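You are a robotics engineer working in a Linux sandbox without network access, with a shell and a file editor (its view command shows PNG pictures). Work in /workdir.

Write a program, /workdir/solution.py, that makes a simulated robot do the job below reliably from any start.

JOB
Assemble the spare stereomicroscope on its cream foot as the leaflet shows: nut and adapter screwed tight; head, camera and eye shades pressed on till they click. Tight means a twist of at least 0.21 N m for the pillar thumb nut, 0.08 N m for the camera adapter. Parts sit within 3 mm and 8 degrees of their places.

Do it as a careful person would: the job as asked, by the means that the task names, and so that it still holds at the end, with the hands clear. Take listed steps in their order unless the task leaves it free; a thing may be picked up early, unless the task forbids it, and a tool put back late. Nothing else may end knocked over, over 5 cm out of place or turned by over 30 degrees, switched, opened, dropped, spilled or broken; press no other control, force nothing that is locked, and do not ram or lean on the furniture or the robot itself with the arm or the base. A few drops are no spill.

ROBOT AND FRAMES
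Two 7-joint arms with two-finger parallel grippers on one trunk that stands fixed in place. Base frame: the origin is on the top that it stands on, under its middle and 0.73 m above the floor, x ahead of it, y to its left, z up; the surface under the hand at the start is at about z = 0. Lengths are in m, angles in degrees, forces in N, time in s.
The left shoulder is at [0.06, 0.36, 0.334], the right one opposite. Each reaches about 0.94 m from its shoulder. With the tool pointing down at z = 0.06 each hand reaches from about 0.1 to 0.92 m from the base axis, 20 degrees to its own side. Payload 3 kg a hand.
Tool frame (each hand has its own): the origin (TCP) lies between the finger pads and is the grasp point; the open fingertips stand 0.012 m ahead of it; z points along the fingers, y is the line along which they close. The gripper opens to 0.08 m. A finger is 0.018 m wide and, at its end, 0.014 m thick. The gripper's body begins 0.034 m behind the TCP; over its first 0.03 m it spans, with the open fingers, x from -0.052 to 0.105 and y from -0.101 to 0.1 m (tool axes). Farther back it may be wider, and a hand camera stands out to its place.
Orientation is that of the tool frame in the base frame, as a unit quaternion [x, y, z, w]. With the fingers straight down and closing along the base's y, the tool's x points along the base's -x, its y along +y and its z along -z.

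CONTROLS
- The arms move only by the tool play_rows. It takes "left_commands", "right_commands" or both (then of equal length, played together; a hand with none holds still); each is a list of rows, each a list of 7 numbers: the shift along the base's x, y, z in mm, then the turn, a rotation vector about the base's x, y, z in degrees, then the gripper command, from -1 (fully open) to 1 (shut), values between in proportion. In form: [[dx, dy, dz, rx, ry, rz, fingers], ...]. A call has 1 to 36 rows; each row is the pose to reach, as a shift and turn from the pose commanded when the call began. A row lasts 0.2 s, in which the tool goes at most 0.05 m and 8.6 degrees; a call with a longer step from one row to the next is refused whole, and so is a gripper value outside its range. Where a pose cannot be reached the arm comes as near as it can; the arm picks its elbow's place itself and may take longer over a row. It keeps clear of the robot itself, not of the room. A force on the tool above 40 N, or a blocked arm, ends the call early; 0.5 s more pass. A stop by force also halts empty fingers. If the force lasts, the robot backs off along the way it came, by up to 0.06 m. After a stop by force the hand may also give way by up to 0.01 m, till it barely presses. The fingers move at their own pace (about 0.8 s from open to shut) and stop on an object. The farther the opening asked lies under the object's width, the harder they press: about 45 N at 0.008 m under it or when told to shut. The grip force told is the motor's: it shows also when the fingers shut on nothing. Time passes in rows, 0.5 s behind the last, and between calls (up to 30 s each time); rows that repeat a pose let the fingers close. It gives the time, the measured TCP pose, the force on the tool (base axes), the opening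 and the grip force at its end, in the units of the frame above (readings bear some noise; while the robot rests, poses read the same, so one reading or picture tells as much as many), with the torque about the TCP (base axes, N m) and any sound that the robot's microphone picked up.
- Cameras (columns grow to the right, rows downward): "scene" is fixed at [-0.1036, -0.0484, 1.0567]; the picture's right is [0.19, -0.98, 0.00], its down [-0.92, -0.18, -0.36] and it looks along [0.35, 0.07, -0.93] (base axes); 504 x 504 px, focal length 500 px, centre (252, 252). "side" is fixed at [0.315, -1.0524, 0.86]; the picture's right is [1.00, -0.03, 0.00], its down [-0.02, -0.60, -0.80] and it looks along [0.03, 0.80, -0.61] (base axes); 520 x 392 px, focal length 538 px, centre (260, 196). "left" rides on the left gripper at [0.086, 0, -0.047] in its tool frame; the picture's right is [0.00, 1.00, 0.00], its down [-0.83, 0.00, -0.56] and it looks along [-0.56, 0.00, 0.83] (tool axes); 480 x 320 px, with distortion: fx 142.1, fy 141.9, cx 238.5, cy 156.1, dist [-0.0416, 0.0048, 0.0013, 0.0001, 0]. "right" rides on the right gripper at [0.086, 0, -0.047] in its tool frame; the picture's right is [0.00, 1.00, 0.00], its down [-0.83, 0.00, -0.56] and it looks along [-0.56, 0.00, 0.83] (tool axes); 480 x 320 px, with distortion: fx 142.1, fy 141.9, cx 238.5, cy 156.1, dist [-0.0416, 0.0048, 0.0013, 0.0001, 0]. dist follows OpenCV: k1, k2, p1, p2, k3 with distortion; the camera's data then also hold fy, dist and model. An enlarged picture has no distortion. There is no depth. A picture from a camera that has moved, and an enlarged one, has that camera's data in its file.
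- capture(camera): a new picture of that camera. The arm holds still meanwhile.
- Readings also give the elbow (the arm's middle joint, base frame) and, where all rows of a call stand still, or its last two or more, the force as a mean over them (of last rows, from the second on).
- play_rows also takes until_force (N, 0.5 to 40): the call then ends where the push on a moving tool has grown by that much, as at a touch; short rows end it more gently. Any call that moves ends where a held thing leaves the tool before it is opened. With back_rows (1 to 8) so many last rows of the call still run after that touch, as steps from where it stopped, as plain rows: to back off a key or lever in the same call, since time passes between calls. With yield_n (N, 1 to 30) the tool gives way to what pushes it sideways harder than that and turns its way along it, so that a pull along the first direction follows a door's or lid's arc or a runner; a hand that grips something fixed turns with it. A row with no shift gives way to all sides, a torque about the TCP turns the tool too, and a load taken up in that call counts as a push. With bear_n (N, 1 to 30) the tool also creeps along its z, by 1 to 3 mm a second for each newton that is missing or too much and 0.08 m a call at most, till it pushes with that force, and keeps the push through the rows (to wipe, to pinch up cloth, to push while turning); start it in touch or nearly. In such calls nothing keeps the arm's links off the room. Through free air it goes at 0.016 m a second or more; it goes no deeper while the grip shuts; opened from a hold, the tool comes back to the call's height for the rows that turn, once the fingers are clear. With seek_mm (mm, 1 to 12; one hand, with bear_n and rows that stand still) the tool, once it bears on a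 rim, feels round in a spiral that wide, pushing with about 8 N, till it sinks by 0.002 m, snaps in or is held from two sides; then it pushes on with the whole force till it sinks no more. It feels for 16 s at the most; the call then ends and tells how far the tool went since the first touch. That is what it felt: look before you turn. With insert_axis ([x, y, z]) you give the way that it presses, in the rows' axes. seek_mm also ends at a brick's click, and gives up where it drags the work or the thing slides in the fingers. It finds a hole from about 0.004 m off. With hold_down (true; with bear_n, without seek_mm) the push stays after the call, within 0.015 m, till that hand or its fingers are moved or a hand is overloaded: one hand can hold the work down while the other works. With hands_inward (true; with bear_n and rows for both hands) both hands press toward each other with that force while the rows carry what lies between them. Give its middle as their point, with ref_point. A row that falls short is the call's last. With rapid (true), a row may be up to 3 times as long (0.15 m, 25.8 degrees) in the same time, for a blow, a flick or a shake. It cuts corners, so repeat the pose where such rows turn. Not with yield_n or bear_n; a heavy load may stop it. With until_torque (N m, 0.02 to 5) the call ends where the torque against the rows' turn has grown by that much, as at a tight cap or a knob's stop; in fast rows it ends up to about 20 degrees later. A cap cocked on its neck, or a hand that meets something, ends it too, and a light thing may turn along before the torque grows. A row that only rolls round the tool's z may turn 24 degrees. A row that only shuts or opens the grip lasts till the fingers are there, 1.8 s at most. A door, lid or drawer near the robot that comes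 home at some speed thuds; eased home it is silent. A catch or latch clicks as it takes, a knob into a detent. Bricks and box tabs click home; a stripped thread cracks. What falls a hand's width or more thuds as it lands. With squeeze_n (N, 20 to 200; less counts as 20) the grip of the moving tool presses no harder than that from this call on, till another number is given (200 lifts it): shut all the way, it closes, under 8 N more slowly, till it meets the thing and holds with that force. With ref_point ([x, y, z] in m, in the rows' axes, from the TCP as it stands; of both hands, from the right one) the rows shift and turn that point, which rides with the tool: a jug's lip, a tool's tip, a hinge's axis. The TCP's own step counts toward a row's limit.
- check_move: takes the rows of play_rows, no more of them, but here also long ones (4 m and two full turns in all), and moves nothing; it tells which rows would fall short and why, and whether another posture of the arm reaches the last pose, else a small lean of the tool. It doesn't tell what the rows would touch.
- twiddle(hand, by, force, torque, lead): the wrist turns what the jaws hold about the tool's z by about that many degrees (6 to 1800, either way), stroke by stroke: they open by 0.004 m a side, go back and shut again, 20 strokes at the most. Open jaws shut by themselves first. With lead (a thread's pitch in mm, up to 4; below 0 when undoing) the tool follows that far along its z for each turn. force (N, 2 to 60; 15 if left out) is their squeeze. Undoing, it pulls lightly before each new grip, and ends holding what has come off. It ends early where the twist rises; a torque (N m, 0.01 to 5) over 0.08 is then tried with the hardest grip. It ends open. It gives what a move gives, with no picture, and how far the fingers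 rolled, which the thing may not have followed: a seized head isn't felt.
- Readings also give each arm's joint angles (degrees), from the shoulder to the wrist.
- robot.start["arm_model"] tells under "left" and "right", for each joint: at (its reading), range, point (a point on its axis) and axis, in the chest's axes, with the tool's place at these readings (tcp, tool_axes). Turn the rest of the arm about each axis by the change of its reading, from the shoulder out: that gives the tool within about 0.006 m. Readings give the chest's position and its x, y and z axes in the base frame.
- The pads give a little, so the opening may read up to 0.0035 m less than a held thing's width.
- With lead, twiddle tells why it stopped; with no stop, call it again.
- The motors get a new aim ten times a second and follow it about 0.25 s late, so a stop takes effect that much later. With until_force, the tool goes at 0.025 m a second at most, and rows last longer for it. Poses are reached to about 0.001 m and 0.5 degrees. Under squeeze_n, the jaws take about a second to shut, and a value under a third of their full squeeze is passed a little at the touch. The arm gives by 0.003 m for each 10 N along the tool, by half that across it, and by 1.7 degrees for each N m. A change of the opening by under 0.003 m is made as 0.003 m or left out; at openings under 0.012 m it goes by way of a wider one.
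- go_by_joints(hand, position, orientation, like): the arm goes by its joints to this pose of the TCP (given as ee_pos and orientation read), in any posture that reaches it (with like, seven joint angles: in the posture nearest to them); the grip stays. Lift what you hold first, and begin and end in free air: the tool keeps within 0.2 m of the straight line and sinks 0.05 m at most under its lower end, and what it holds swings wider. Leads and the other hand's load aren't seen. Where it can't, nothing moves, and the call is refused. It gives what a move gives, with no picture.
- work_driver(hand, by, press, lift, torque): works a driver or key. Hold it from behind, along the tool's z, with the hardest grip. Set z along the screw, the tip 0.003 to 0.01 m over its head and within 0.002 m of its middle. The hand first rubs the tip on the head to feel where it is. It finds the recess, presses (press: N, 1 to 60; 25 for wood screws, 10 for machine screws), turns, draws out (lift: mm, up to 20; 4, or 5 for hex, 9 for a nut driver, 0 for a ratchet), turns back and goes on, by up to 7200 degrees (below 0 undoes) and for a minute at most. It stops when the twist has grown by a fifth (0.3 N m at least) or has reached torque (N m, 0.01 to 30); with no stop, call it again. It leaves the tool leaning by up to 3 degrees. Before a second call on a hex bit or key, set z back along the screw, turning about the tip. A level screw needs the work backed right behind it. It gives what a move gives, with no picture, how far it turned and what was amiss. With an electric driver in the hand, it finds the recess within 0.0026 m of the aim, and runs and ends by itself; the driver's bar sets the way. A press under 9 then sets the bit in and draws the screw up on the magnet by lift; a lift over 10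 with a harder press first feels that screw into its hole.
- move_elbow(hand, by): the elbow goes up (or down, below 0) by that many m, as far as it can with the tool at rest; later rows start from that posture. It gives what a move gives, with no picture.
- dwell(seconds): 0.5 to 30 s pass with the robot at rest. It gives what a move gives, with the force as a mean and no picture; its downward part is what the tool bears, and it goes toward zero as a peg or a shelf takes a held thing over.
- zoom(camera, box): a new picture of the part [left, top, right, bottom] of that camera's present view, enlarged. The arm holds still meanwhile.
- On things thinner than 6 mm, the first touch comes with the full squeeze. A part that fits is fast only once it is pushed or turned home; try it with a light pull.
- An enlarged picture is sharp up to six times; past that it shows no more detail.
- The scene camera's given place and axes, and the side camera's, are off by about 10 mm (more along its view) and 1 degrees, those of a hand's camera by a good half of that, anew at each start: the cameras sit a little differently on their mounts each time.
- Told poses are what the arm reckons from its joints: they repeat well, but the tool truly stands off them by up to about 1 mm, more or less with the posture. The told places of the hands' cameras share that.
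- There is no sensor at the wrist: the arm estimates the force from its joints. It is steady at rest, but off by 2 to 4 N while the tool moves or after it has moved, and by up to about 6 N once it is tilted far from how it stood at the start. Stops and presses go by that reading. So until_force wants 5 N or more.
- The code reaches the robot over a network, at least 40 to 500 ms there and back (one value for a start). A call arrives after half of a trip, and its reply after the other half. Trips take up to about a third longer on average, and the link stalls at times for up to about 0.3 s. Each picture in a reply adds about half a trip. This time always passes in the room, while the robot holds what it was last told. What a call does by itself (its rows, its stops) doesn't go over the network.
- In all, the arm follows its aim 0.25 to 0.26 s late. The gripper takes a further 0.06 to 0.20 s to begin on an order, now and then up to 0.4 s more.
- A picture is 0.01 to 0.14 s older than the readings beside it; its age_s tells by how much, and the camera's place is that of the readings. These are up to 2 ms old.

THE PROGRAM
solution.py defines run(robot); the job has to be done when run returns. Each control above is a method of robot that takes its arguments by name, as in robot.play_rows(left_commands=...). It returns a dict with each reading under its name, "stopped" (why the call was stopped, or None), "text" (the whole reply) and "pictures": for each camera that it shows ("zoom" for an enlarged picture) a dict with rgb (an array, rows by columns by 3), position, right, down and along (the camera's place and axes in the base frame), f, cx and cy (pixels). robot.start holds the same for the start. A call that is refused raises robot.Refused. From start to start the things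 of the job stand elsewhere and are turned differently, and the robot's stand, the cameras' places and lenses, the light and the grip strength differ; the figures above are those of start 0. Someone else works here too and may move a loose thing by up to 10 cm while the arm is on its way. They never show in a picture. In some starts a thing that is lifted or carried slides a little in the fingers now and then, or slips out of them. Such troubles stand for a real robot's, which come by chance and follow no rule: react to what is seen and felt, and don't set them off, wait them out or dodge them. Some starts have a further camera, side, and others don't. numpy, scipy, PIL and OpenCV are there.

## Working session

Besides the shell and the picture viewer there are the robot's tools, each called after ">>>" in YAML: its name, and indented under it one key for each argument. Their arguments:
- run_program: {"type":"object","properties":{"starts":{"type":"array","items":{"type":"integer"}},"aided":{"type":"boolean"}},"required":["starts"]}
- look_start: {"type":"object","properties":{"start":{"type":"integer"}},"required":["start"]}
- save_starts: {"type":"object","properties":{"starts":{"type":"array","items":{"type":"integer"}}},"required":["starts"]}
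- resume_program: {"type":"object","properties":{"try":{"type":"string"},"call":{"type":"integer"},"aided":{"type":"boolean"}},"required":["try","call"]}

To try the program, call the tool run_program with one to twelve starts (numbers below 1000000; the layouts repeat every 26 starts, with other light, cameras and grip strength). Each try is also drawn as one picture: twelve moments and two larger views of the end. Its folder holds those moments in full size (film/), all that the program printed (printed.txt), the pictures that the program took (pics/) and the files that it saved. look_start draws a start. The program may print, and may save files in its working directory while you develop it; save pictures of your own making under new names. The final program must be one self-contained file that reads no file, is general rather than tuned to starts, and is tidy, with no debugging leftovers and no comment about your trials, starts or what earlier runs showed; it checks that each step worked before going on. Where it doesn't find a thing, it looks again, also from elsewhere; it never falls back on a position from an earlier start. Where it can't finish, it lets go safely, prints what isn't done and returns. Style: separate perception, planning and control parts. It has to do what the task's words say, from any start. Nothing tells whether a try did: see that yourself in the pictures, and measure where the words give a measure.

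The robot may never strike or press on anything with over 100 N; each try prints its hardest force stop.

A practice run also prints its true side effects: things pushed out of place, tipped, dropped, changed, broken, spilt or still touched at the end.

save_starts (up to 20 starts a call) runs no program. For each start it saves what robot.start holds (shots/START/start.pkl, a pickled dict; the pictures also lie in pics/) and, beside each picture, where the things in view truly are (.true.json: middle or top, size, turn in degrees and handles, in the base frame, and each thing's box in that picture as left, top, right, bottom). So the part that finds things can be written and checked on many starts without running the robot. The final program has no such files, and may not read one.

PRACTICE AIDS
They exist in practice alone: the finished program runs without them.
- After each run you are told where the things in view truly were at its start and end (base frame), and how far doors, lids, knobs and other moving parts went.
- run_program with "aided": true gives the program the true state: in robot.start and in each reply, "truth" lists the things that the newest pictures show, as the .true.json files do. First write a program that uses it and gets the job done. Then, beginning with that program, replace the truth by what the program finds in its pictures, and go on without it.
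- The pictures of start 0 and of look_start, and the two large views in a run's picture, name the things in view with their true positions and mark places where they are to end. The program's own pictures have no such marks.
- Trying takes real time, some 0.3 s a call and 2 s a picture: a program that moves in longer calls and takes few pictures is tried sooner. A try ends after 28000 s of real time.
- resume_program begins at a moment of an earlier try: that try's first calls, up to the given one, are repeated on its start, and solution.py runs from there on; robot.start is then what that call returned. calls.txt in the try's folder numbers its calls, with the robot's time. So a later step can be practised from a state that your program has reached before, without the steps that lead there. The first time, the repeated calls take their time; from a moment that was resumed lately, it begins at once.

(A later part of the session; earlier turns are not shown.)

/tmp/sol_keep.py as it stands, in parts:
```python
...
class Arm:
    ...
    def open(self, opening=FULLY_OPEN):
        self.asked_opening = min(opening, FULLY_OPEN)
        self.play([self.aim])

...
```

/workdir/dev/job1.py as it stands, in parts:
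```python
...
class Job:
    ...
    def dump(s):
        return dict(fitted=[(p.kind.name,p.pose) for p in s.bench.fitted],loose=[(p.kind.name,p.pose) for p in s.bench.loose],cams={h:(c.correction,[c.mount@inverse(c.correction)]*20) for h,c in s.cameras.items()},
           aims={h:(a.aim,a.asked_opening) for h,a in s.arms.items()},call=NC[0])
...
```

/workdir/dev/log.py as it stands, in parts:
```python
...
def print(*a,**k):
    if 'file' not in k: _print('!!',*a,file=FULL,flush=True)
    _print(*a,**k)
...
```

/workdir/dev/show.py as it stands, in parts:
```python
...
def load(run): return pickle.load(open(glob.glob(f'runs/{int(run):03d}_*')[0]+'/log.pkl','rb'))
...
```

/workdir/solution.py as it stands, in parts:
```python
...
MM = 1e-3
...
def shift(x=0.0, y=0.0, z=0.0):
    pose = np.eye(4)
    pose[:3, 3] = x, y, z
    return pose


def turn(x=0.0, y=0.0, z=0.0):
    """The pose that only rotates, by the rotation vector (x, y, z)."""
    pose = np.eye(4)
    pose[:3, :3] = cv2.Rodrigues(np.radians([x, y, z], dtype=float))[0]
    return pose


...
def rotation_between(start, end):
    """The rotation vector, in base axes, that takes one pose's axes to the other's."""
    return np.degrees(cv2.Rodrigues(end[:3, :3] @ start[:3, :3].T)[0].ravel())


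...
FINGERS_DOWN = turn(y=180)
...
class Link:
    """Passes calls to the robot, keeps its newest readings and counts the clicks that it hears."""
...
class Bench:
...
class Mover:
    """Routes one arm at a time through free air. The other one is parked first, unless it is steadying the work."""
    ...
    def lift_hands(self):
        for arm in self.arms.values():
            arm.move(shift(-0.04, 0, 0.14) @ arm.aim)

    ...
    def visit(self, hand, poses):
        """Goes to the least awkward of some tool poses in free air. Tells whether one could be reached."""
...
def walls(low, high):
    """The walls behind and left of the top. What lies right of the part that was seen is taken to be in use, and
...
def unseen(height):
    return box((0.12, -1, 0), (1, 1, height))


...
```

```bash
cd /workdir && cat src/k_handler.py src/i_mover.py src/f_control.py
```

```text
# ======================================================================================
# Control: taking, fitting, pressing and screwing
# ======================================================================================

class Handler:
    """Does the hands' work, and checks by look and feel that each piece of it came off."""

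    def __init__(self, mover, observer):
        self.mover, self.observer, self.bench, self.link = mover, observer, mover.bench, mover.link

    def measure(self, views, part, step):
        if part is self.bench.perched:
            self.observer.find_on_seat(views[-1], step)
        else:
            self.observer.find_loose(views, part, 0.015 if len(views) == 1 else 0)

    def reach(self, hand, grip, approach, part, step):
        """Puts the open fingers round a part, after measuring it from afar and from close by."""
        arm, way = self.mover.arms[hand], approach.way
        arm.asked_opening = approach.dock.opening(grip)
        self.mover.arrive(hand, approach)
        views = [self.observer.look(hand, part.centre, part.kind.radius + 0.025)]
        self.measure(views, part, step)
        tool = part.pose @ approach.turn @ grip.tool
        hover = ((transform(part.pose, part.kind.hull) - tool[:3, 3]) @ way).max() + 0.028
        arm.move(along(tool, way, hover))
        views.append(self.observer.look(hand, part.centre, part.kind.radius + 0.01))
        self.measure(views, part, step)
        tool = part.pose @ approach.turn @ grip.tool
        arm.move(arm.steered(along(tool, way, hover - 0.008)))
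        arm.touch(tool, 8, 0.005)
        if gap(arm.pose, tool) > 4 * MM:
            raise Surprise(f"the fingers met something on their way to the {part.kind.name}")

    def grasp(self, hand, grip, name):
        arm = self.mover.arms[hand]
        opening = arm.asked_opening
        arm.close()
        if not arm.grasps(grip.width):
            closed = arm.opening
            arm.open(opening)
            raise Surprise(f"the fingers closed to {closed / MM:.0f} mm, which does not fit the {name}")

    def pick(self, transfer, part, step):
        hand, arm = transfer.hand, self.mover.arms[transfer.hand]
        self.reach(hand, transfer.grip, transfer.pick, part, step)
        in_tool = inverse(arm.pose) @ part.pose @ transfer.pick.turn
        self.grasp(hand, transfer.grip, part.kind.name)
        self.bench.forget(part)
        self.mover.loads[hand] = Load(part, transfer.grip, in_tool, transfer.place)
        self.mover.withdraw(hand)

    def check_hold(self, hand):
        load = self.mover.loads[hand]
        if not self.mover.arms[hand].grasps(load.grip.width):
            raise Surprise(f"the {load.part.kind.name} is no longer between the fingers")

    def release(self, hand, gape):
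        self.mover.arms[hand].open(self.mover.arms[hand].opening + gape)
        self.mover.loads[hand] = None
        self.mover.withdraw(hand)

    def set_down(self, hand):
        """Leaves the held part on the table, at the place planned for it."""
        arm, load = self.mover.arms[hand], self.mover.loads[hand]
        self.mover.arrive(hand, load.place)
        self.check_hold(hand)
        self.observer.look(hand, transform(arm.pose @ load.in_tool, load.part.kind.centre), load.part.kind.radius + 0.015)
        tool = load.place.dock.pose @ load.place.turn @ inverse(load.in_tool)
        arm.move(along(tool, UP, 0.025))
        arm.touch(along(tool, UP, -0.008), 6)
        load.part.pose = load.place.landing
        self.bench.loose.append(load.part)
        self.release(hand, load.place.dock.gape)

    def shove(self, shove, part):
        """Pushes a part over the table with shut fingers, and looks where it has got to."""
        arm = self.mover.arms[shove.hand]
        arm.asked_opening = 0.0
        self.mover.arrive(shove.hand, shove.approach)
        for pose in (shove.path[0], shove.path[-1]):
            arm.touch(pose, 10, 0.005)
            if gap(arm.pose, pose) > 6 * MM:
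                raise Surprise(f"the fingers met something while pushing the {part.kind.name} clear")
        arm.move(shove.path[0])
        self.mover.withdraw(shove.hand)
        arm.asked_opening, part.pose = FULLY_OPEN, shove.landing
        self.observer.examine(part, 0.03)
        if part not in self.bench.loose:
            raise Surprise(f"the {part.kind.name} has rolled away")

    def aim_at_seat(self, hand, step, height):
        """The tool pose that holds the load so many mm above its seat."""
        load = self.mover.loads[hand]
        return self.bench.seat(step) @ load.place.turn @ mm(z=height) @ inverse(load.in_tool)

    def height(self, hand, step):
        """How many mm the load is above its seat."""
        return (inverse(self.bench.seat(step)) @ self.mover.arms[hand].pose @ self.mover.loads[hand].in_tool)[2, 3] / MM

    def bring(self, hand, step):
        """Holds the load just short of its parent, in line with its seat."""
        arm, load = self.mover.arms[hand], self.mover.loads[hand]
        self.mover.arrive(hand, load.place)
        self.check_hold(hand)
        mouth = transform(self.bench.seat(step), (0, 0, step.entry * MM))
        views = [self.observer.look(hand, mouth - 0.02 * UP, 0.1)]
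        self.observer.find_assembly(views[0])
        self.observer.find_seat(views, step, True)
        arm.move(self.aim_at_seat(hand, step, step.entry + 16))
        mouth = transform(self.bench.seat(step), (0, 0, (step.entry - 10) * MM))
        held = transform(arm.pose @ load.in_tool, step.kind.centre)
        views.append(self.observer.look(hand, (mouth + held) / 2, step.kind.radius + 0.02))
        self.observer.find_seat(views, step, False)
        self.check_hold(hand)
        for height in (9, 4):
            arm.move(arm.steered(self.aim_at_seat(hand, step, step.entry + height)))

    def insert(self, hand, step):
        """Pushes the load lightly onto its parent, and feels for the hole if it meets a rim."""
        arm, way = self.mover.arms[hand], self.bench.seat(step)[:3, 2]
        goal, enough = (step.stop, 60) if step.action == "slide" else (-5, step.stop + 2.5)
        for attempt in range(3):
            if attempt:
                arm.seek(-way)
            arm.touch(self.aim_at_seat(hand, step, goal), 7, 0.002)
            self.check_hold(hand)
            if self.height(hand, step) < enough:
                return
        raise Trouble(f"the {step.kind.name} stays {self.height(hand, step):.0f} mm above its seat")

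    def press(self, hand, step, clicks):
        """Pushes harder and harder till there have been more clicks than `clicks`."""
        for force in np.append(np.arange(10, step.effort, 4), [step.effort] * 2):
            if self.link.clicks == clicks:
                self.mover.arms[hand].feel(self.aim_at_seat(hand, step, -14), float(force), 0.002)
        if self.link.clicks == clicks:
            raise Trouble(f"the {step.kind.name} did not click")

    def mount(self, hand, step):
        """Fits the load and lets go of it."""
        self.bring(hand, step)
        clicks = self.link.clicks
        self.insert(hand, step)
        if step.action == "press":
            self.press(hand, step, clicks)
        self.release(hand, self.mover.loads[hand].place.dock.gape)

    def inspect(self, hand, step):
        """Looks at this step's part on its parent. Returns its pose relative to its seat."""
        centre = transform(self.bench.seat(step), step.kind.centre)
        self.observer.find_on_seat(self.observer.look(hand, centre, step.kind.radius + 0.035), step)
        return inverse(self.bench.seat(step)) @ self.bench.perched.pose

    def steady_head(self, hand, grip, approach, offset):
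        """Takes hold of the head from the side and brings it back from an offset to its place."""
        arm, head = self.mover.arms[hand], self.bench.find(HEAD)
        arm.asked_opening = approach.dock.opening(grip)
        self.mover.arrive(hand, approach)
        tool = head.pose @ grip.tool
        arm.move(along(tool, approach.way, 0.03))
        arm.touch(tool, 7)
        if gap(arm.pose, tool) > 4 * MM:
            raise Surprise("the fingers met something on their way to the head")
        self.grasp(hand, grip, head.kind.name)
        self.mover.steadying = hand
        goal = head.pose @ inverse(offset)
        arm.follow([pose @ inverse(head.pose) @ arm.aim for pose in fine_path([head.pose, goal], MM, 3)[1:]])
        swing = goal @ inverse(head.pose)
        self.bench.move_from(head, swing)
        self.bench.head_turn, self.mover.exits[hand] = 0.0, swing @ self.mover.exits[hand]

    def free_head(self):
        hand, self.mover.steadying = self.mover.steadying, None
        if hand:
            self.release(hand, 0.02)

    def screw(self, hand, approach, step):
        """Turns a part that sits on its thread till the twist has risen to the step's effort."""
        arm = self.mover.arms[hand]
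        self.reach(hand, SCREWING_GRIPS[step.kind], approach, self.bench.perched, step)
        height = (inverse(self.bench.seat(step)) @ self.bench.perched.pose)[2, 3] / MM
        tight = arm.twiddle(360 * (np.clip(height, 0, step.stop) / step.pitch + 2.5), step.effort, step.pitch)
        self.mover.withdraw(hand)
        self.free_head()
        return tight

# ======================================================================================
# Control: taking the arms through the room
# ======================================================================================

@dataclass
class Load:
    part: Part
    grip: Grip
    in_tool: np.ndarray     # the part's pose in the tool frame
    place: Approach         # where it is to go
    failures: int = 0


def other_hand(hand):
    return HANDS[1 - HANDS.index(hand)]


class Mover:
    """Routes one arm at a time through free air. The other one is parked first, unless it is steadying the work."""

    def __init__(self, link, bench):
        self.link, self.bench = link, bench
        self.arms = {hand: Arm(link, hand) for hand in HANDS}
        self.loads = dict.fromkeys(HANDS)
        self.exits = dict.fromkeys(HANDS)       # for a hand in a dock, the pose from which it went in
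        self.steadying = None

    def lift_hands(self):
        for arm in self.arms.values():
            arm.move(shift(-0.04, 0, 0.14) @ arm.aim)

    def room_taken(self):
        """The lowest and the highest corner of a ground plan that holds both arms as they stand, with a margin."""
        balls = np.vstack([arm_balls(arm.kinematics, arm.posture, arm.opening) for arm in self.arms.values()])
        places, radii = balls[:, :2], balls[:, 3:] + Router.MARGIN
        return (places - radii).min(axis=0), (places + radii).max(axis=0)

    def planner(self, hand, *without, other_posture=None):
        """A planner for one arm. Unless told otherwise, the other one is taken to be parked if it need not stay."""
        other = self.arms[other_hand(hand)]
        if other_posture is None:
            other_posture = other.posture if other.hand == self.steadying else PARKED
        balls = arm_balls(other.kinematics, other_posture, other.opening)
        balls[np.flatnonzero(LINK_OF_BALL == 0), 3] += SHOULDER_BERTH
        posts = [post(x, y, r, z - r, z + r) for x, y, z, r in balls]
        return Planner(self.arms[hand].kinematics, self.bench.blocks(*without) + posts)

    def planners(self, *without):
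        return {hand: self.planner(hand, *without) for hand in HANDS if hand != self.steadying}

    def balls(self, hand):
        arm, load = self.arms[hand], self.loads[hand]
        balls = hand_balls(max(arm.opening, arm.asked_opening))
        if load is None:
            return balls
        hull = transform(load.in_tool, load.part.kind.outline)
        return np.vstack([balls, np.column_stack([hull, np.full(len(hull), 3 * MM)])])

    def route(self, hand, posture):
        """Takes an arm to a posture. Tells whether there was a free way."""
        arm = self.arms[hand]
        planner = self.planner(hand, other_posture=self.arms[other_hand(hand)].posture)
        stages = Router(planner, arm.posture, posture, self.balls(hand)).way()
        for path, end in stages or ():
            arm.follow(path)
            arm.take_posture(end)
        return bool(stages)

    def park(self, hand):
        arm = self.arms[hand]
        if gap(arm.pose, arm.kinematics.tool(PARKED)) > 0.03 and not self.route(hand, PARKED):
            raise Trouble(f"the {hand} arm has no free way to its parking place")

    def make_room(self, hand):
        if other_hand(hand) != self.steadying:
            self.park(other_hand(hand))

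    def arrive(self, hand, approach):
        """Takes a hand to the far end of a dock."""
        self.make_room(hand)
        if not self.route(hand, approach.posture):
            raise Trouble(f"the {hand} arm has no free way")
        self.exits[hand] = self.arms[hand].aim

    def withdraw(self, hand):
        """Takes a hand straight out of its dock, slowly at first and without turning it."""
        arm, exit = self.arms[hand], self.exits[hand]
        if exit is not None:
            end = arm.aim.copy()
            end[:3, 3] = exit[:3, 3]
            near = blend(arm.aim, end, min(0.03 / max(gap(arm.aim, end), 1e-6), 1))
            arm.follow(fine_path([arm.aim, near], 0.008)[1:] + fine_path([near, end])[1:])
            self.exits[hand] = None

    def visit(self, hand, poses):
        """Goes to the least awkward of some tool poses in free air. Tells whether one could be reached."""
        self.make_room(hand)
        planner, now, options = self.planner(hand), self.arms[hand].posture, []
        for pose in poses:
            if planner.hand_clearance(pose, self.balls(hand)) > 0.025:
                cost, postures = planner.best_run([pose])
                options += [(cost + np.abs(postures[0] - now).max() / 200, postures[0])] if cost < 6 else []
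        return any(self.route(hand, posture) for _, posture in sorted(options, key=lambda o: o[0])[:3])
# ======================================================================================
# Control: one arm with its gripper
# ======================================================================================

FULLY_OPEN = 0.08


class Link:
    """Passes calls to the robot, keeps its newest readings and counts the clicks that it hears."""

    def __init__(self, robot):
        self.robot, self.reading, self.clicks = robot, robot.start, 0

    def call(self, name, **arguments):
        try:
            reply = getattr(self.robot, name)(**arguments)
        except self.robot.Refused as refusal:
            raise Trouble(f"{name} was refused: {refusal}") from refusal
        if "left_ee_pos" in reply:
            self.reading = reply
        self.clicks += any(sound in str(reply.get("heard")) for sound in ("snap", "click"))
        return reply


class Arm:
    """Moves one arm by rows and keeps track of the pose that it was last told."""

    def __init__(self, link, hand):
        self.link, self.hand = link, hand
        self.kinematics = Kinematics(hand, link.robot.start)
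        self.aim = self.pose
        self.asked_opening = FULLY_OPEN

    def read(self, name):
        return np.array(self.link.reading[f"{self.hand}_{name}"], float)

    @property
    def pose(self):
        pose = shift(*self.read("ee_pos"))
        pose[:3, :3] = Rotation.from_quat(self.read("orientation")).as_matrix()
        return pose

    @property
    def posture(self):
        return self.read("joint angles")

    @property
    def opening(self):
        return float(self.read("width"))

    @property
    def force(self):
        return self.read("wrist_force")

    def play(self, path, **options):
        """Plays up to 36 poses as rows. Returns the reply, with "halt": why it ended early, or None."""
        fingers = 1 - 2 * self.asked_opening / FULLY_OPEN
        rows = [[*(pose - self.aim)[:3, 3] / MM, *rotation_between(self.aim, pose), fingers] for pose in path]
        reply = self.link.call("play_rows", **{f"{self.hand}_commands": np.round(rows, 4).tolist()}, **options)
        reply["halt"] = reply["stopped"] or next((key for key in reply if "out of reach" in key), None)
        if "bear_n" in options or "yield_n" in options or (reply["halt"] and "until_force" not in options):
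            self.aim = self.pose
        elif reply["halt"]:
            self.aim = min(fine_path([self.aim, *path], 0.2 * MM), key=lambda pose: gap(pose, self.pose))
        else:
            self.aim = path[-1]
        return reply

    def follow(self, path, **options):
        """Goes along a path of any length; raises Trouble if it is held up."""
        path = fine_path([self.aim, *path], 0.048, 8.4)[1:]
        for chunk in np.array_split(np.array(path), (len(path) + 35) // 36):
            halt = self.play(list(chunk), **options)["halt"]
            if halt:
                raise Surprise(f"the {self.hand} arm was held up: {halt}")

    def move(self, pose, step=0.03, **options):
        self.follow(fine_path([self.aim, pose], step, 7.0)[1:], **options)

    def steered(self, pose):
        """The aim that takes the tool to a pose if it goes on lagging behind its aim as it does now."""
        aim = turn(*rotation_between(self.pose, self.aim)) @ pose
        aim[:3, 3] = pose[:3, 3] + (self.aim - self.pose)[:3, 3]
        return aim

    def take_posture(self, posture):
        """Swings the elbow round to a posture that holds the tool where it is."""
        if np.abs(posture - self.posture).max() > 4:
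            reply = self.link.call("go_by_joints", hand=self.hand, position=self.aim[:3, 3].tolist(), like=posture.tolist(),
                                   orientation=Rotation.from_matrix(self.aim[:3, :3]).as_quat().tolist())
            if reply["stopped"]:
                self.aim = self.pose
                raise Surprise(f"the {self.hand} arm was held up: {reply['stopped']}")

    def feel(self, pose, force, step=0.003):
        """Goes slowly toward a pose till the push has grown by `force`. Returns the reply."""
        aim = self.steered(pose)
        return self.play(fine_path([self.aim, aim], max(step, gap(self.aim, aim) / 35))[1:], until_force=force)

    def touch(self, pose, force, step=0.003):
        """Feels toward a pose till it is reached or a second stop at the same place shows something in the way."""
        for attempt in range(5):
            before = self.pose
            if not self.feel(pose, force, step)["halt"] or (attempt and gap(before, self.pose) < 1.5 * MM):
                return

    def seek(self, way, force=8):
        """Bears along a direction and feels round for the hole."""
        self.play([self.aim] * 2, bear_n=force, seek_mm=3, insert_axis=way.tolist())

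    def twiddle(self, degrees, torque, pitch):
        """Screws down what lies between the jaws, by so many degrees at most. Tells whether the torque was reached."""
        for _ in range(12):
            reply = self.link.call("twiddle", hand=self.hand, by=float(np.clip(degrees, 180, 900)), force=25,
                                   torque=torque, lead=pitch)
            self.aim, self.asked_opening = self.pose, self.opening
            degrees -= reply["fingers rolled"]
            if "torque asked for" in (reply["stopped"] or ""):
                return True
            if degrees <= 0:
                break
        return False

    def open(self, opening=FULLY_OPEN):
        self.asked_opening = min(opening, FULLY_OPEN)
        self.play([self.aim])

    def close(self):
        self.asked_opening = 0.0
        self.play([self.aim] * 3, squeeze_n=60)

    def grasps(self, width):
        return -4.5 * MM < self.opening - width < 2 * MM
```

```bash
cd /workdir && cat dev/exp_probe.py; echo ----; cat dev/t_probe3.py; echo ----; cat dev/st.py; echo ---; grep -n "ARM_BASES" src/*.py; sed -n '/^ARM_BASES/,/^$/p' src/b_xkit.py; ls dev; ls -d runs/* 2>/dev/null | tail -3; ls
```

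```text
import pickle
def run(robot):
    link=Link(robot); bench=Bench(); m=Mover(link,bench); out=[]
    for arm in m.arms.values(): arm.move(shift(-0.04,0,0.14)@arm.aim)
    bench.room=[unseen(0.1)]+walls((0,-1),(0.72,0.6))
    rng=np.random.default_rng(1)
    for hand,by in (('right',0.36),('left',0.36),('left',-0.36)):
        arm=m.arms[hand]; side=np.sign(by)
        for az in (-110,-85,-60,-30,0,30,60):
            a=az*side
            for lean,spin in ((45,0),(45,180),(70,0),(20,90),(45,90)):
                d=np.array([np.cos(np.radians(a)),np.sin(np.radians(a)),0]); heading_=np.clip(az,-60,30)*side
                R=turn(z=heading_)@turn(y=lean)@FINGERS_DOWN@turn(z=spin)
                high=shift(*(np.array([.06,by,.17])+d*.2+[.04,0,0]))@R
                if not m.visit(hand,[high,shift(.05,0,0)@high]): continue
                for k in range(3):
                    a2=a+rng.uniform(-12,12); d=np.array([np.cos(np.radians(a2)),np.sin(np.radians(a2)),0]); z=rng.uniform(0.016,0.04)
                    Rk=turn(z=rng.uniform(-15,15))@R
                    path=[shift(*(np.array([.06,by,z])+d*r))@Rk for r in np.arange(0.21,0.06,-0.005)]
                    rows=[[*(q-arm.aim)[:3,3]/MM,*rotation_between(arm.aim,q),-1] for q in path]
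                    rep=robot.check_move(**{hand+'_commands':np.round(rows,3).tolist()})
                    out.append(dict(hand=hand,q=arm.posture,aim=arm.aim,path=path,text=rep['text'],open=arm.opening))
            arm.open(0.08 if az%60 else 0.03)
    pickle.dump(out,open('probe.pkl','wb')); print(len(out))
----
exec(open('/workdir/dev/show.py').read().split("if __name__")[0])
import re
P=pickle.load(open('runs/033_start1/probe.pkl','rb'))+pickle.load(open('runs/032_start1/probe.pkl','rb')); st=pickle.load(open('shots/1/start.pkl','rb'))
K={h:Kinematics(h,st) for h in HANDS}
B=Part(STAND,np.eye(4)).blocks; base=Obstacles(B[3:]); base.FAR=.2
n=len(HAND_BALLS); rows=[]; data=[]
for p in P:
    m=re.search(r'\(row (\d+): ([^;]*);',p['text']); op=p.get('open',.08); hb=hand_balls(op)
    k=K[p['hand']]; pl=Planner(k,B)
    path=fine_path([p['aim'],p['path'][0]])[1:]; n0=len(path)-1; (Q,),(c,)=pl.foresee(p['q'][None],path+p['path'][1:]); Q=Q[:c]
    last=int(m[1])-1 if m else len(p['path'])
    for i in range(min(last+1,len(p['path']),len(Q)-n0)):
        if i==last and ('body' not in m[2] or i==0): continue
        q=Q[n0+i]; T=p['path'][i]; fr=k.frames(q); C=link_centres(fr,k.side); H=carried(T,hb)
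        if abs(T[1,3])<.14: continue
        c=lambda o,s:float(o.clearance(H[s],hb[s,3]))*1000
        sel=LINK_OF_BALL>3; side=np.sign(T[1,3])
        data.append((i==last,T,op,q,p['hand']))
        rows.append((i==last,c(base,slice(n,None)),c(base,slice(0,n-3)),c(base,slice(n-3,n-1)),float(base.clearance(C[sel],LINK_RADII[sel]))*1000,op*1000,angle_between(T[:3,2],-UP),np.degrees(np.arctan2(side*T[1,3]-.36,T[0,3]-.06)),np.hypot(side*T[1,3]-.36,T[0,3]-.06)*1000,T[2,3]*1000,(p['hand']=='left')==(side>0)))
pickle.dump(data,open('dev/probe_data.pkl','wb'))
R=np.array(rows); np.set_printoptions(precision=0)
print('stop finger body camera arm open lean az r z own')
S=R[(R[:,0]==1)&(R[:,1]<45)]; print(S[np.argsort(S[:,7])])
ok=R[R[:,0]==0]
for j,name in enumerate(('finger','body','camera','arm')): print(name,np.sort(ok[:,1+j])[:16])
----
# load a run's final state into the kinematic mock
__name__='x'; exec(open('/workdir/dev/sim.py').read())
_w=open('/workdir/dev/why.py').read(); exec(_w[_w.index('def why'):_w.index('for a in sys')])
def state(run,n):
    S=pickle.load(open(f'runs/{run:03d}_start{n}/state.pkl','rb')); j=make(n); b=j.bench
    b.fitted=[Part(KN[k],p) for k,p in S['fitted']]; b.loose=[Part(KN[k],p) for k,p in S['loose']]; b.fixtures=[Part(KN[k],p) for k,p in S['fixtures']]; b.room=walls(*S['top']); return j
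def explain(j,part,grips_,dock):
    for h,pl in j.mover.planners(part).items():
        C=Counter()
        for g in grips_: why(pl,g,dock,C)
        print('  ',h,dict(C))
---
src/b_xkit.py:113:ARM_BASES = [solid.moved(mm(60, side * 360)) for side in (1, -1) for solid in (
src/b_xkit.py:117:                               rod("black", 26, 0, 900, at=mm(-14, 0, 108) @ turn(y=-9)), *ARM_BASES])
src/e_planning.py:56:BERTHS = Obstacles([replace(block_round(solid), radius=solid.radius + 0.024) for solid in ARM_BASES])
ARM_BASES = [solid.moved(mm(60, side * 360)) for side in (1, -1) for solid in (
    rod("cream", 10, 0, 20, core=(74, 85), at=mm(-70)), rod("cream", 72, 0, 60, core=(40, 0), at=mm(-40)),
    rod("cream", 64, 60, 140, core=(20, 0), at=mm(-20)), rod("cream", 57, 140, 330))]
STAND = Kind("robot's stand", [rod("black", 49, 0, 88), rod("black", 1, 87, 110, core=(96, 27), at=mm(-22)),
                               rod("black", 26, 0, 900, at=mm(-14, 0, 108) @ turn(y=-9)), *ARM_BASES])
EASEL = Kind("leaflet", [
    rod("cream", 1, -4, 0, core=(149, 210), at=mm(z=4) @ turn(y=-61) @ mm(150)),
    rod("metal", 1, 0, 3, core=(94, 210), at=mm(95))], period=360)
FOOT = Kind("microscope foot", [
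    rod("cream", 15.5, 0, 15.6, bevel=1, core=(56.8, 71.8)),
    rod("cream", 8, 15.6, 18.5, core=(57.6, 45.7), at=mm(y=-26.8)),
    tube("cream", 28.8, 28.9, 18.4, 18.5, at=mm(y=-27)),
    rod("cream", 4, 15.6, 65, core=(14.9, 11.9), at=mm(y=57)),
    rod("metal", 1, 65, 136.4, core=(10.8, 7.8), at=mm(y=57)),
    rod("metal", 4.7, 136.4, 150.5, at=mm(y=57)),
    *(rod("metal", 2.1, 18.5, 30.2, at=mm(side * 50, -19)) for side in (1, -1))], period=360)
DISC = Kind("stage disc", [rod("cream", 28, 0, 8.8)], grips(55.5, (17.2, 18.5), LEANS), reversible=True)
CLIP = Kind("stage clip", [rod("metal", 8.5, 0, 17.7, bevel=0.8, hole=3.9),
                           rod("metal", 0.1, 6.1, 7.1, core=(13.9, 3.4), at=mm(22))],
            grips(17, (16.5, 18), LEANS, (0, 180)) + grips(17, (21,), LEANS[:3], range(15, 360, 30), cost=1), period=360)
COLLAR = Kind("stop collar", [Solid("black", (1.2, 0), (5.5, 0), (5.5, 23.8), (1.2, 23.8), core=(12.8, 9.8))],
              grips(30.6, (26,), LEANS) + grips(36.6, (26,), LEANS, (90,)), period=180, reversible=True)
FOCUS_ARM = Kind("focus arm", [
    Solid("cream", (0.1, 0), (8, 0), (8, 47.6), (0.1, 47.6), core=(12.2, 9.2)),
    rod("cream", 2, 16.5, 32.9, core=(12.8, 18.7), at=mm(y=-36.2)),
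    tube("cream", 26.6, 29.8, 18.9, 33.7, at=mm(y=-84)),
    rod("cream", 1.5, 0, 16.5, core=(8.5, 3.5), at=mm(y=-50)),
    rod("metal", 3, -38, 38, at=AXLES[0]), rod("metal", 9.2, -21.9, 21.9, at=AXLES[0])],
    grips(29.6, (33,), LEANS, (90, -90), at=(0, -36)) + grips(34.4, (48,), LEANS, (0, 180), cost=1)
    + grips(59.6, (31,), LEANS, (90, -90), at=(0, -84), cost=3), period=360)
NUT = Kind("pillar thumb nut", [rod("black", 15.1, 0, 19, bevel=1.5, hole=6.3)], grips(31, (16.5,), LEANS))
WHEEL = Kind("focus wheel", [
    Solid("blue", (0, 4.2), (4.2, 0), (17.9, 0), (18.7, 0.8), (18.7, 18.5), (17.2, 20), (0, 20)), rod("metal", 9, 20, 20.2)],
    grips(37, (18,), (45, 30, 15, 0, -15)))
LIGHT = Kind("light ring", [
    Solid("black", (19.3, 0), (23.5, 0), (25.5, 2), (25.5, 21.5), (29.3, 21.5), (29.3, 35), (20.7, 35), (19.3, 33.4)),
    tube("cream", 25, 25.6, 2.8, 6.6), tube("yellow", 28.8, 29.4, 24.9, 31.2)], grips(58.5, (37,), LEANS))
OBJECTIVE = Kind("zoom objective", [
    rod("black", 18.7, 0, 43), tube("red", 18.2, 18.8, 3.4, 7.4), rod("cream", 26, 43, 52.7),
    rod("metal", 21.3, 52.7, 87, bevel=1.5), rod("glass", 14.9, 87, 87.1)], grips(43, (77,), LEANS))
ZOOM_RING = Kind("zoom ring", [tube("black", 22.7, 27.8, 0, 19.8)], grips(55.5, (18,), LEANS), reversible=True)
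HEAD = Kind("binocular head", [
    rod("cream", 9.8, 13.8, 38.7, core=(35, 18)), tube("cream", 22, 26, 0, 13.8),
    rod("metal", 8.8, 38.7, 51.6, bevel=1, at=mm(y=12.1)), rod("glass", 6.8, 51.6, 51.7, at=mm(y=12.1)),
    *(tube("black", 11.3, 13.8, 3, 23.8, at=pose) for pose in TUBES)],
    grips(55.6, (40,), (0,), (0, 180)), period=360)
ADAPTER = Kind("camera adapter", [rod("metal", 14.2, 0, 31.7), rod("black", 10.8, 31.7, 41, bevel=1)],
               grips(28.5, (21,), (-45, -60, -75, -90, 75, 90), back=4), lies=True)
CAMERA = Kind("camera", [
    tube("black", 12.8, 19.9, 0, 9.5), rod("red", 21.9, 9.5, 33.7, bevel=2), rod("glass", 13, 33.7, 33.9)],
    grips(43.8, (26,), LEANS))
EYEPIECE = Kind("eyepiece", [
    rod("metal", 10, 0, 19.3), rod("black", 14.3, 19.3, 41.2), tube("cream", 13.8, 14.4, 20.7, 22.8),
    rod("black", 12, 41.2, 49, bevel=1.2), rod("glass", 9, 49, 49.1)], grips(28, (37,), LEANS))
SHADE = Kind("eye shade", [Solid("green", (12.3, 0), (15.6, 0), (15.6, 8.2), (18, 17.2), (15.4, 17.2), (12.3, 8.2))],
             grips(36, (16,), LEANS))

ba.pkl
ba.py
base0.py
base1.py
cache.py
cor0.pkl
d.sh
drop.py
ed.py
emb.py
emb_out.py
exam.py
exp.py
exp1.py
exp_collect.py
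exp_probe.py
exp_survey.py
exp_under.py
find_all.sh
job1.py
layouts.pkl
lib.py
log.py
mc.py
mock.py
pic.py
probe.py
probe_data.pkl
rect.py
s.sh
shapes.txt
shapes0.py
show.py
shv.py
sim.py
sim_all.sh
st.py
stand.py
sv.py
t.py
t_dbg.py
t_easel.py
t_exam.py
t_find.py
t_kin.py
t_match.py
t_mount.py
t_null.py
t_probe.py
t_probe2.py
t_probe3.py
t_rests.py
t_room.py
t_route.py
t_spare.py
t_x.py
vis.py
why.py
runs/045_start33
runs/045_start35
runs/045_start36
dev
m.png
m2.png
mk.sh
pics
runs
shots
solution.py
src
start0
tools_m.py
```

```bash
cd /workdir && cat dev/log.py; grep -l "robot's body" runs/*/printed.txt; grep -h "robot's body" runs/045_start30/printed.txt | cut -c1-420 | head -20; ls runs/045_start30
```

```text
# ---- development logging ----
import pickle,time,sys,traceback
np.set_printoptions(suppress=True,linewidth=220,precision=2)
def tw(T): t=twist_between(np.eye(4),T); return np.append(t[:3]/MM,np.degrees(t[3:])).round(1)
LOG=[]; NC=[0]; FULL=open('detail.txt','w'); SHEETS=[]; JOB=[None]
def say(*a): print(*a,file=FULL,flush=True)
_print=print
def print(*a,**k):
    if 'file' not in k: _print('!!',*a,file=FULL,flush=True)
    _print(*a,**k)
_vi=View.__init__
def _init(s,picture,pose,cover=(),wood=None):
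    _vi(s,picture,pose,cover,wood); s.id=len(LOG)
    LOG.append(dict(tag=f'{len(LOG)}',jpg=cv2.imencode('.png',picture['rgb'])[1],f=s.focal,cx=s.centre[0],cy=s.centre[1],pose=pose,items={},wood=wood,known=picture.get('known'),call=NC[0],fits=[]))
View.__init__=_init
_rel=relocate
def relocate(views,part,doubt,frame=None,reach=0.0,swings=(0,),axes=((1,0,0),(0,1,0))):
    f=_rel(views,part,doubt,frame,reach,swings,axes); who=sys._getframe(1).f_code.co_name
    if who not in('sharpen','identify','judged','<listcomp>') and (who!='confirms' or f.support<.3):
        fr=shift(*part.centre) if frame is None else frame
        say(f'    v{views[-1].id}',who,part.kind.name,tw(inverse(fr)@f.pose@inverse(part.pose)@fr),round(f.support,2),'col %.2f'%views[-1].colour_match(part) if who=='bears_out' else '')
        e=LOG[views[-1].id]; e['fits'].append((who,part.kind.name,part.pose.copy(),f.pose.copy(),f.support,frame))
        if part.kind.name!='assembly': e['items'][part.kind.name]=f.pose
    return f
_call=Link.call
def call(s,name,**kw):
    NC[0]+=1
    try: r=_call(s,name,**kw)
    except Trouble as t: say('      #',NC[0],t); raise
    std=('stops so far','head pan, tilt','arm_model','stopped','text','t','pictures','truth','halt')
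    ex={k:v for k,v in r.items() if k not in std and not any(k.endswith(e) for e in('ee_pos','orientation','wrist_force','wrist_torque','width','gripper_force','joint angles','elbow','chest position','chest axes',"tool's z of",'of its own','mean force','pressing with')) and not k.startswith('stopped in')}
    st=r.get('stopped') or ''
    if 'changed by as much' in st: st=''
    if ex or st: say('      #',NC[0],name,st[:160],ex)
    return r
Link.call=call
def wrap_method(cls,name,before=None,after=None):
    orig=getattr(cls,name)
    def f(s,*a,**k):
        if before: before(s,*a,**k)
        r=orig(s,*a,**k)
        if after: after(s,r,*a,**k)
        return r
    setattr(cls,name,f)
CUR=[None]
def where(arm):
    j=JOB[0]; load=j.mover.loads[arm.hand]
    if load and CUR[0] and j.mover.exits[arm.hand] is not None: return tw(inverse(j.bench.seat(CUR[0])@load.place.turn)@arm.pose@load.in_tool)
    return ''
wrap_method(Arm,'feel',after=lambda s,r,pose,force,*a: say('    feel',NC[0],force,'HALT' if r['halt'] else 'free',where(s) if len(where(s)) else tw(inverse(pose)@s.pose),s.force))
wrap_method(Arm,'seek',after=lambda s,r,*a: say('    seek',NC[0],where(s),s.force))
wrap_method(Arm,'close',after=lambda s,r: say('    closed',NC[0],round(s.opening*1000,1),s.read('gripper_force')))
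def start_step(s,step):
    CUR[0]=step; say('== step',LEAFLET.index(step),step.kind.name,'call',NC[0],'t',s.mover.link.reading['t'],'foot',tw(s.bench.foot.pose)[[0,1,5]],'head',round(s.bench.head_turn,1))
wrap_method(Job,'do',before=start_step)
wrap_method(Handler,'pick',before=lambda s,T,part,step: say('  pick',T.hand,(part.centre*1000).round(),'up %.2f'%part.pose[2,2],'grip',tw(T.grip.tool@FINGERS_DOWN),'cost %.1f %.1f %.1f'%(T.cost,T.pick.cost,T.place.cost),T.pick.posture.round(),T.place.posture.round()))
wrap_method(Handler,'steady_head',before=lambda s,h,g,a,o: say('  steady',h,tw(g.tool@FINGERS_DOWN),round(a.cost,1),a.posture.round()))
wrap_method(Handler,'screw',before=lambda s,h,a,*r: say('  screw',h,round(a.cost,1),a.posture.round()))
wrap_method(Handler,'set_down',before=lambda s,h: say('  set down',h,tw(s.mover.loads[h].place.dock.pose)))
wrap_method(Observer,'find_on_seat',after=lambda s,r,view,step: say('  ON SEAT',step.kind.name,tw(inverse(s.bench.seat(step))@s.bench.perched.pose)))
wrap_method(HandCamera,'calibrate',after=lambda s,r,S,foot: len(S)>4 and say('  miss',len(S),round(r*1000,1)))
wrap_method(Surveyor,'follow_microscope',after=lambda s,r,*a: say('follow',r,tw(s.bench.foot.pose)))
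wrap_method(Observer,'head_offset',after=lambda s,r: say('HEAD OFFSET',tw(r)))
wrap_method(Surveyor,'calibrate',after=lambda s,r,h: say('cal',h,r,tw(s.cameras[h].correction),tw(s.bench.foot.pose)))
def loose(s,r,*a): say('loose',len(s.bench.loose),[(p.kind.name,*(p.centre[:2]*1000).round().astype(int).tolist()) for p in s.bench.loose if not a or p.pose[2,2]<.9],'missing',[k.name for k in s.missing()],'top',s.top.ravel(),'easel',[tw(p.pose)[[0,1,5]] for p in s.bench.fixtures[1:]])
wrap_method(Surveyor,'explore',after=loose); wrap_method(Surveyor,'update',after=loose)
wrap_method(HandCamera,'zoom',before=lambda s,b: np.linalg.norm(s.arm.force)>9 and say('  FORCE',s.arm.hand,s.arm.force,s.arm.posture.round()))
wrap_method(Mover,'route',after=lambda s,r,h,q: (not r or np.abs(s.arms[h].posture-q).max()>6) and say('  ROUTE',h,r,s.arms[h].posture.round(),q.round()))
wrap_method(Handler,'shove',before=lambda s,v,p: say('  SHOVE',p.kind.name,v.hand,round(v.approach.cost,1),tw(v.path[0]@FINGERS_DOWN),(v.path[-1][:3,3]*1000).round(),v.approach.posture.round()))
_id=identify; EXAMS=[]
def identify(views,kind,spot,reach):
    p=_id(views,kind,spot,reach); say('  EXAM',kind.name,[v.id for v in views],*(['NONE',spot] if p is None else ['up',p[2,:3].round(2),(transform(p,kind.centre)*1000).round()]))
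    for v in views if p is not None else (): LOG[v.id]['items'][kind.name]=p
    EXAMS.append(dict(kind=kind.name,ids=[v.id for v in views],covers=[[(s.paint,s.profile/MM,s.core/MM,s.at) for s in v.cover] for v in views],spot=spot,pose=p)); pickle.dump(EXAMS,open('exams.pkl','wb'))
    return p
def run(robot):
    j=JOB[0]=Job(robot); t=time.process_time()
    try: j.run()
    except Exception: print(traceback.format_exc()[-1500:])
    finally:
        pickle.dump(LOG,open('log.pkl','wb')); b=j.bench
        pickle.dump(dict(fitted=[(p.kind.name,p.pose) for p in b.fitted],loose=[(p.kind.name,p.pose) for p in b.loose],fixtures=[(p.kind.name,p.pose) for p in b.fixtures],top=j.surveyor.top,cor={h:c.correction for h,c in j.observer.cameras.items()}),open('state.pkl','wb'))
        print('calls',NC[0],'t',j.mover.link.reading['t'],'cpu',round(time.process_time()-t))
runs/005_start2/printed.txt
calls.txt
detail.txt
exams.pkl
film
film.png
log.pkl
pics
printed.txt
solution.py
state.pkl
```

```bash
cd /workdir && grep -l "robot's body" runs/*/detail.txt; awk '/== step 1[45]/{f=1} f' runs/045_start30/detail.txt | grep -v "^    v" | cut -c1-330 | head -40; grep -n "" runs/045_start30/calls.txt | sed -n '690,694p' | cut -c1-400
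```

```text
runs/031_start1/detail.txt
runs/040_start4/detail.txt
runs/041_start6/detail.txt
runs/042_start11/detail.txt
runs/042_start8/detail.txt
runs/045_start30/detail.txt
== step 14 eyepiece call 580 t 1490.4 foot [269.7 -23.3  97.2] head 0.3
  pick left [ 414. -288.   25.] up 1.00 grip [ 0.  0. 37.  0.  0.  0.] cost 0.4 0.1 0.3 [62. 47. -1. 78.  1. 56. 61.] [  41.   -2.   -3.  122.   21.   82. -111.]
    feel 591 8 free [ 0.1  0.4  1.2 -0.2 -0.   0. ] [-0.8  0.3  2.1]
    closed 592 28.1 40.9
    feel 602 7 HALT [-0.4 -0.2 -0.3  0.1 -0.  -0.2] [-0.7  1.   3.6]
    feel 603 7 HALT [-0.4 -0.2 -0.3  0.1 -0.   0. ] [-0.3  0.4  3.2]
  ON SEAT eyepiece [-0.1 -0.1 -0.1 -0.1 -0.1 -0. ]
== step 15 eyepiece call 606 t 1544.2 foot [268.5 -23.3  97.3] head 2.1
  pick left [ 138. -254.   25.] up 1.00 grip [ 0.  0. 37.  0. 51.  0.] cost 5.8 3.2 0.0 [ 59.  39.   5. 103.  53.  65.  43.] [ 54.  34.  -1.  76.  -5. 127. -43.]
      # 613 play_rows  {'left hand out of reach, approached as far as the arm can': "row 7 (row 7: the arm would meet the robot's body; short by 0.005 m and 0.0 degrees)"}
    feel 613 8 HALT [ 0.6  0.1 -9.6 -0.  -0.3 -0. ] [0.8 1.8 0.9]
      # 614 play_rows  {'left hand out of reach, approached as far as the arm can': "row 1 (row 1: the arm would meet the robot's body; short by 0.005 m and 0.0 degrees)"}
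    feel 614 8 HALT [ 0.6  0.1 -9.8 -0.  -0.3 -0. ] [0.8 1.8 1. ]
!! eyepiece: the fingers met something on their way to the eyepiece
follow False [268.5 -23.3   0.    0.    0.   97.3]
loose 3 [] missing [] top [-0.05 -0.61  0.73  0.54] easel [array([ 511.6, -143.6,    3.7])]
  pick right [ 137. -253.   24.] up 1.00 grip [ 0.  0. 37.  0. 51.  0.] cost 9.2 4.3 0.4 [ 54.   5. -23. 159.  14.  67.   3.] [ 25. -10.   1. 140.  61.  73.  89.]
      # 665 play_rows  {'right hand out of reach, approached as far as the arm can': "row 7 (row 7: the arm would meet the robot's body; short by 0.004 m and 0.0 degrees)"}
    feel 665 8 HALT [ 0.3 -0.  -8.9  0.4 -0.3  0.1] [1.1 1.2 0.5]
      # 666 play_rows  {'right hand out of reach, approached as far as the arm can': "row 1 (row 1: the arm would meet the robot's body; short by 0.004 m and 0.0 degrees)"}
    feel 666 8 HALT [ 0.3 -0.1 -8.9  0.4 -0.3  0.1] [1.1 1.2 0.6]
!! eyepiece: the fingers met something on their way to the eyepiece
follow False [268.5 -23.3   0.    0.    0.   97.3]
loose 3 [] missing [] top [-0.05 -0.61  0.73  0.54] easel [array([ 511.6, -143.6,    3.7])]
  pick left [ 138. -254.   25.] up 1.00 grip [  0.   0.  37.   0. -25.   0.] cost 10.1 5.2 0.6 [ 35.  28.  42. 132.  -0.   9. -49.] [  34.   20.    4.   99.   32.  106. -153.]
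      # 720 play_rows  {'left hand out of reach, approached as far as the arm can': "row 8 (row 8: the arm would meet the robot's body; short by 0.004 m and 0.0 degrees)"}
    feel 720 8 HALT [ 0.3  0.3 -4.2  0.3 -0.1 -0.1] [ 0.  -0.4  1.7]
      # 721 play_rows  {'left hand out of reach, approached as far as the arm can': "row 1 (row 1: the arm would meet the robot's body; short by 0.004 m and 0.0 degrees)"}
    feel 721 8 HALT [ 0.2  0.2 -4.2  0.3 -0.1 -0.1] [ 0.  -0.5  1.7]
!! eyepiece: the fingers met something on their way to the eyepiece
follow False [268.5 -23.3   0.    0.    0.   97.3]
loose 3 [] missing [] top [-0.05 -0.61  0.73  0.54] easel [array([ 511.6, -143.6,    3.7])]
  pick right [ 137. -253.   24.] up 1.00 grip [ 0.  0. 37.  0. 51.  0.] cost 14.2 4.3 0.4 [ 53.   5. -22. 159.  14.  67.   3.] [ 25. -10.   1. 140.  61.  73.  89.]
      # 773 play_rows  {'right hand out of reach, approached as far as the arm can': "row 7 (row 7: the arm would meet the robot's body; short by 0.004 m and 0.0 degrees)"}
    feel 773 8 HALT [-0.5  1.  -8.5  0.3 -0.1 -0.1] [0.  0.9 2.5]
      # 774 play_rows  {'right hand out of reach, approached as far as the arm can': "row 1 (row 1: the arm would meet the robot's body; short by 0.004 m and 0.0 degrees)"}
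    feel 774 8 HALT [-0.4  1.  -8.6  0.3 -0.1 -0.1] [0.  0.9 2.5]
!! eyepiece: the fingers met something on their way to the eyepiece
follow False [268.5 -23.3   0.    0.    0.   97.3]
loose 3 [] missing [] top [-0.05 -0.61  0.73  0.54] easel [array([ 511.6, -143.6,    3.7])]
690:690 1658.1 s play_rows
691:691 1659.5 s go_by_joints
692:692 1661.4 s play_rows
693:693 1661.9 s zoom
694:694 1662.5 s zoom
```

```bash
cd /workdir && export OMP_NUM_THREADS=1 OPENBLAS_NUM_THREADS=1 && cat > dev/t_x.py <<'E'
import pickle
P=pickle.load(open('runs/033_start1/probe.pkl','rb'))
print(len(P))
for p in P[5:60:14]: print(p['text'][:900]); print('--')
E
python3 dev/t_x.py; python3 dev/t_probe3.py | head -130 | awk 'NR%2==1' | cut -c1-100; grep -h "robot's body" runs/04[12]*/detail.txt | cut -c1-250
```

```text
132
right hand would fall short: row 1, 2, 3, 4, 5, 6, 7, 8, 9, 10, 11, 12, 13, 14, 15, 16, 17, 18, 19, 20, 21, 22, 23, 24, 25, 26, 27, 28, 29, 30 (row 1: the arm would meet the robot's body; short by 0.087 m and 2.0 degrees; no clear posture reaches the last pose from here; it does with the tool turned by [27.0, 14.0, 0.0] degrees about the base axes)
--
right hand would fall short: row 20, 21, 22, 23, 24, 25, 26, 27, 28, 29, 30 (row 20: the arm would meet the robot's body; short by 0.004 m and 0.0 degrees; no clear posture reaches the last pose from here)
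--
right hand would fall short: row 15, 16, 17, 18, 19, 20, 21, 22, 23, 24, 25, 26, 27, 28, 29, 30 (row 15: the arm would meet the robot's body; short by 0.007 m and 0.0 degrees; no clear posture reaches the last pose from here)
--
left hand would fall short: row 1, 2, 3, 4, 5, 6, 7, 8, 9, 10, 11, 19, 20, 21, 22, 23, 24, 25, 26, 27, 28, 29, 30 (row 1: the arm would meet the robot's body; short by 0.054 m and 4.0 degrees; no clear posture reaches the last pose from here)
--
stop finger body camera arm open lean az r z own
 [   1.    1.   31.   19.   82.   80.   45. -113.  135.   27.    1.]
 [   1.    9.   33.   34.   87.   80.   45. -108.  145.   36.    1.]
 [   1.   25.   23.   63.   85.   80.   20.  -96.  165.   29.    0.]
 [   1.   27.   25.   43.   76.   80.   20.  -96.  160.   31.    0.]
 [   1.   10.   38.   32.   65.   80.   45.  -90.  135.   28.    0.]
 [   1.    7.   43.   39.   86.   80.   70.  -85.  105.   19.    0.]
 [   1.   30.   67.   60.  110.   80.   70.  -82.  125.   33.    1.]
 [   1.   37.   23.  134.   64.   80.    0.  -79.  178.   42.    0.]
 [   1.   27.   53.   24.   90.   80.   45.  -77.  130.   25.    1.]
 [   1.   39.   33.  141.   93.   80.   20.  -76.  170.   40.    0.]
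 [   1.   20.   55.   46.   99.   80.   70.  -74.  110.   25.    0.]
 [   1.   40.   29.   56.   63.   80.    0.  -74.  178.   40.    0.]
 [   1.   -1.   36.   26.   81.   80.   70.  -68.   90.   20.    0.]
 [   1.  -11.   29.   21.   75.   80.   70.  -66.   85.   19.    0.]
 [   1.   12.   58.   51.  106.   80.   70.  -63.  115.   34.    1.]
 [   1.   41.   76.   26.   82.   80.   45.  -60.  135.   28.    0.]
 [   1.   14.   60.   41.  103.   80.   70.  -57.  105.   35.    1.]
 [   1.   29.   70.   26.   90.   80.   45.  -55.  135.   30.    0.]
 [   1.   28.   68.   26.   96.   80.   45.  -54.  135.   27.    1.]
 [   1.   20.   65.   51.  113.   80.   70.  -51.  115.   37.    0.]
 [   1.   39.   71.   20.   97.   80.   45.  -48.  130.   22.    1.]
 [   1.    6.   47.   30.   90.   30.   70.  -41.   95.   20.    1.]
 [   1.   45.   72.   26.   84.   30.   45.  -40.  135.   28.    0.]
 [   1.   24.   66.   46.  108.   30.   70.  -38.  110.   28.    1.]
 [   1.    0.   41.   21.   82.   30.   70.  -38.   85.   17.    0.]
 [   1.   29.   71.   51.  113.   30.   70.  -36.  115.   34.    0.]
 [   1.   40.   33.  116.   92.   30.   45.  -35.  140.   36.    0.]
 [   1.   44.   71.   27.   84.   30.   45.  -33.  135.   28.    0.]
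 [   1.    2.   44.   26.   86.   30.   70.  -28.   90.   20.    1.]
 [   1.   44.   72.   20.   97.   30.   45.  -23.  130.   29.    1.]
 [   1.   44.   73.   20.   80.   30.   45.  -22.  130.   37.    0.]
 [   1.   23.   65.   46.  107.   30.   70.  -22.  110.   27.    0.]
 [   1.   41.   34.  106.  108.   30.   45.  -21.  140.   31.    0.]
 [   1.   40.   33.  113.  107.   30.   45.  -19.  140.   35.    1.]
 [   1.   19.   56.   36.   97.   80.   70.   -7.  100.   26.    1.]
 [   1.    2.   40.   21.   81.   80.   70.   -3.   85.   16.    1.]
 [   1.   43.   70.   21.   97.   80.   45.    2.  130.   22.    1.]
 [   1.   44.   29.  130.   47.   80.   20.    5.  175.   19.    0.]]
body [27. 28. 28. 29. 30. 30. 30. 30. 31. 31. 32. 32. 33. 33. 33. 33.]
arm [-31. -26. -21. -21. -20. -15. -14. -13. -10.  -7.  -7.  -4.  -2.  -2.   0.   0.]
      # 485 play_rows  {'right hand out of reach, approached as far as the arm can': "row 3 (row 3: the arm would meet the robot's body; short by 0.004 m and 0.0 degrees)"}
      # 486 play_rows  {'right hand out of reach, approached as far as the arm can': "row 1 (row 1: the arm would meet the robot's body; short by 0.004 m and 0.0 degrees)"}
      # 617 play_rows  {'left hand out of reach, approached as far as the arm can': "row 4 (row 4: the arm would meet the robot's body; short by 0.004 m and 0.0 degrees)"}
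      # 618 play_rows  {'left hand out of reach, approached as far as the arm can': "row 1 (row 1: the arm would meet the robot's body; short by 0.004 m and 0.0 degrees)"}
      # 392 play_rows  {'left hand out of reach, approached as far as the arm can': "row 3 (row 3: the arm would meet the robot's body; short by 0.022 m and 0.0 degrees)"}
```

```bash
cd /workdir && cat mk.sh && cat > dev/exp_probe.py <<'E'

import pickle,re
def run(robot):
    link=Link(robot); bench=Bench(); m=Mover(link,bench); out=[]
    m.lift_hands()
    bench.room=[unseen(0.1)]+walls((0,-1),(0.72,0.6))
    by=-0.36
    for hand,az in (('left',54),('right',54),('right',0),('left',90)):
        arm=m.arms[hand]; d=np.array([np.cos(np.radians(az)),np.sin(np.radians(az)),0])
        for head,lean,spin in ((0,70,0),(0,50,0),(-40,50,0),(-80,50,0),(40,50,0),(0,25,0),(0,0,180),(0,25,180),(0,50,180),(0,0,90),(0,30,90),(-60,25,180)):
            R=turn(z=az+head)@turn(y=lean)@FINGERS_DOWN@turn(z=spin)
            high=shift(*(np.array([.06,by,.17])+d*.24))@R
            if not m.visit(hand,[high,shift(.05,0,0)@high]): print('no visit',hand,az,head,lean,spin); continue
            for z in (.012,.02,.03,.04,.05,.065,.08,.1,.13):
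                path=[shift(*(np.array([.06,by,z])+d*r))@R for r in np.linspace(0.215,0.075,36)]
                rows=[[*(q-arm.aim)[:3,3]/MM,*rotation_between(arm.aim,q),-1] for q in path]
                rep=robot.check_move(**{hand+'_commands':np.round(rows,3).tolist()})
                out.append(dict(hand=hand,q=arm.posture,aim=arm.aim,path=path,text=rep['text'],open=arm.opening,key=(hand,az,head,lean,spin),z=z))
        pickle.dump(out,open('probe.pkl','wb'))
    print(len(out))
E
./mk.sh dev/exp_probe.py; tail -3 solution.py
```

```text
#!/bin/bash
cd /workdir; cat src/[a-l]_*.py "$@" > solution.py; python3 -m pyflakes solution.py 2>/dev/null | head; python3 -c "import runpy; runpy.run_path('solution.py')"; rm -f detail.txt
                out.append(dict(hand=hand,q=arm.posture,aim=arm.aim,path=path,text=rep['text'],open=arm.opening,key=(hand,az,head,lean,spin),z=z))
        pickle.dump(out,open('probe.pkl','wb'))
    print(len(out))
```

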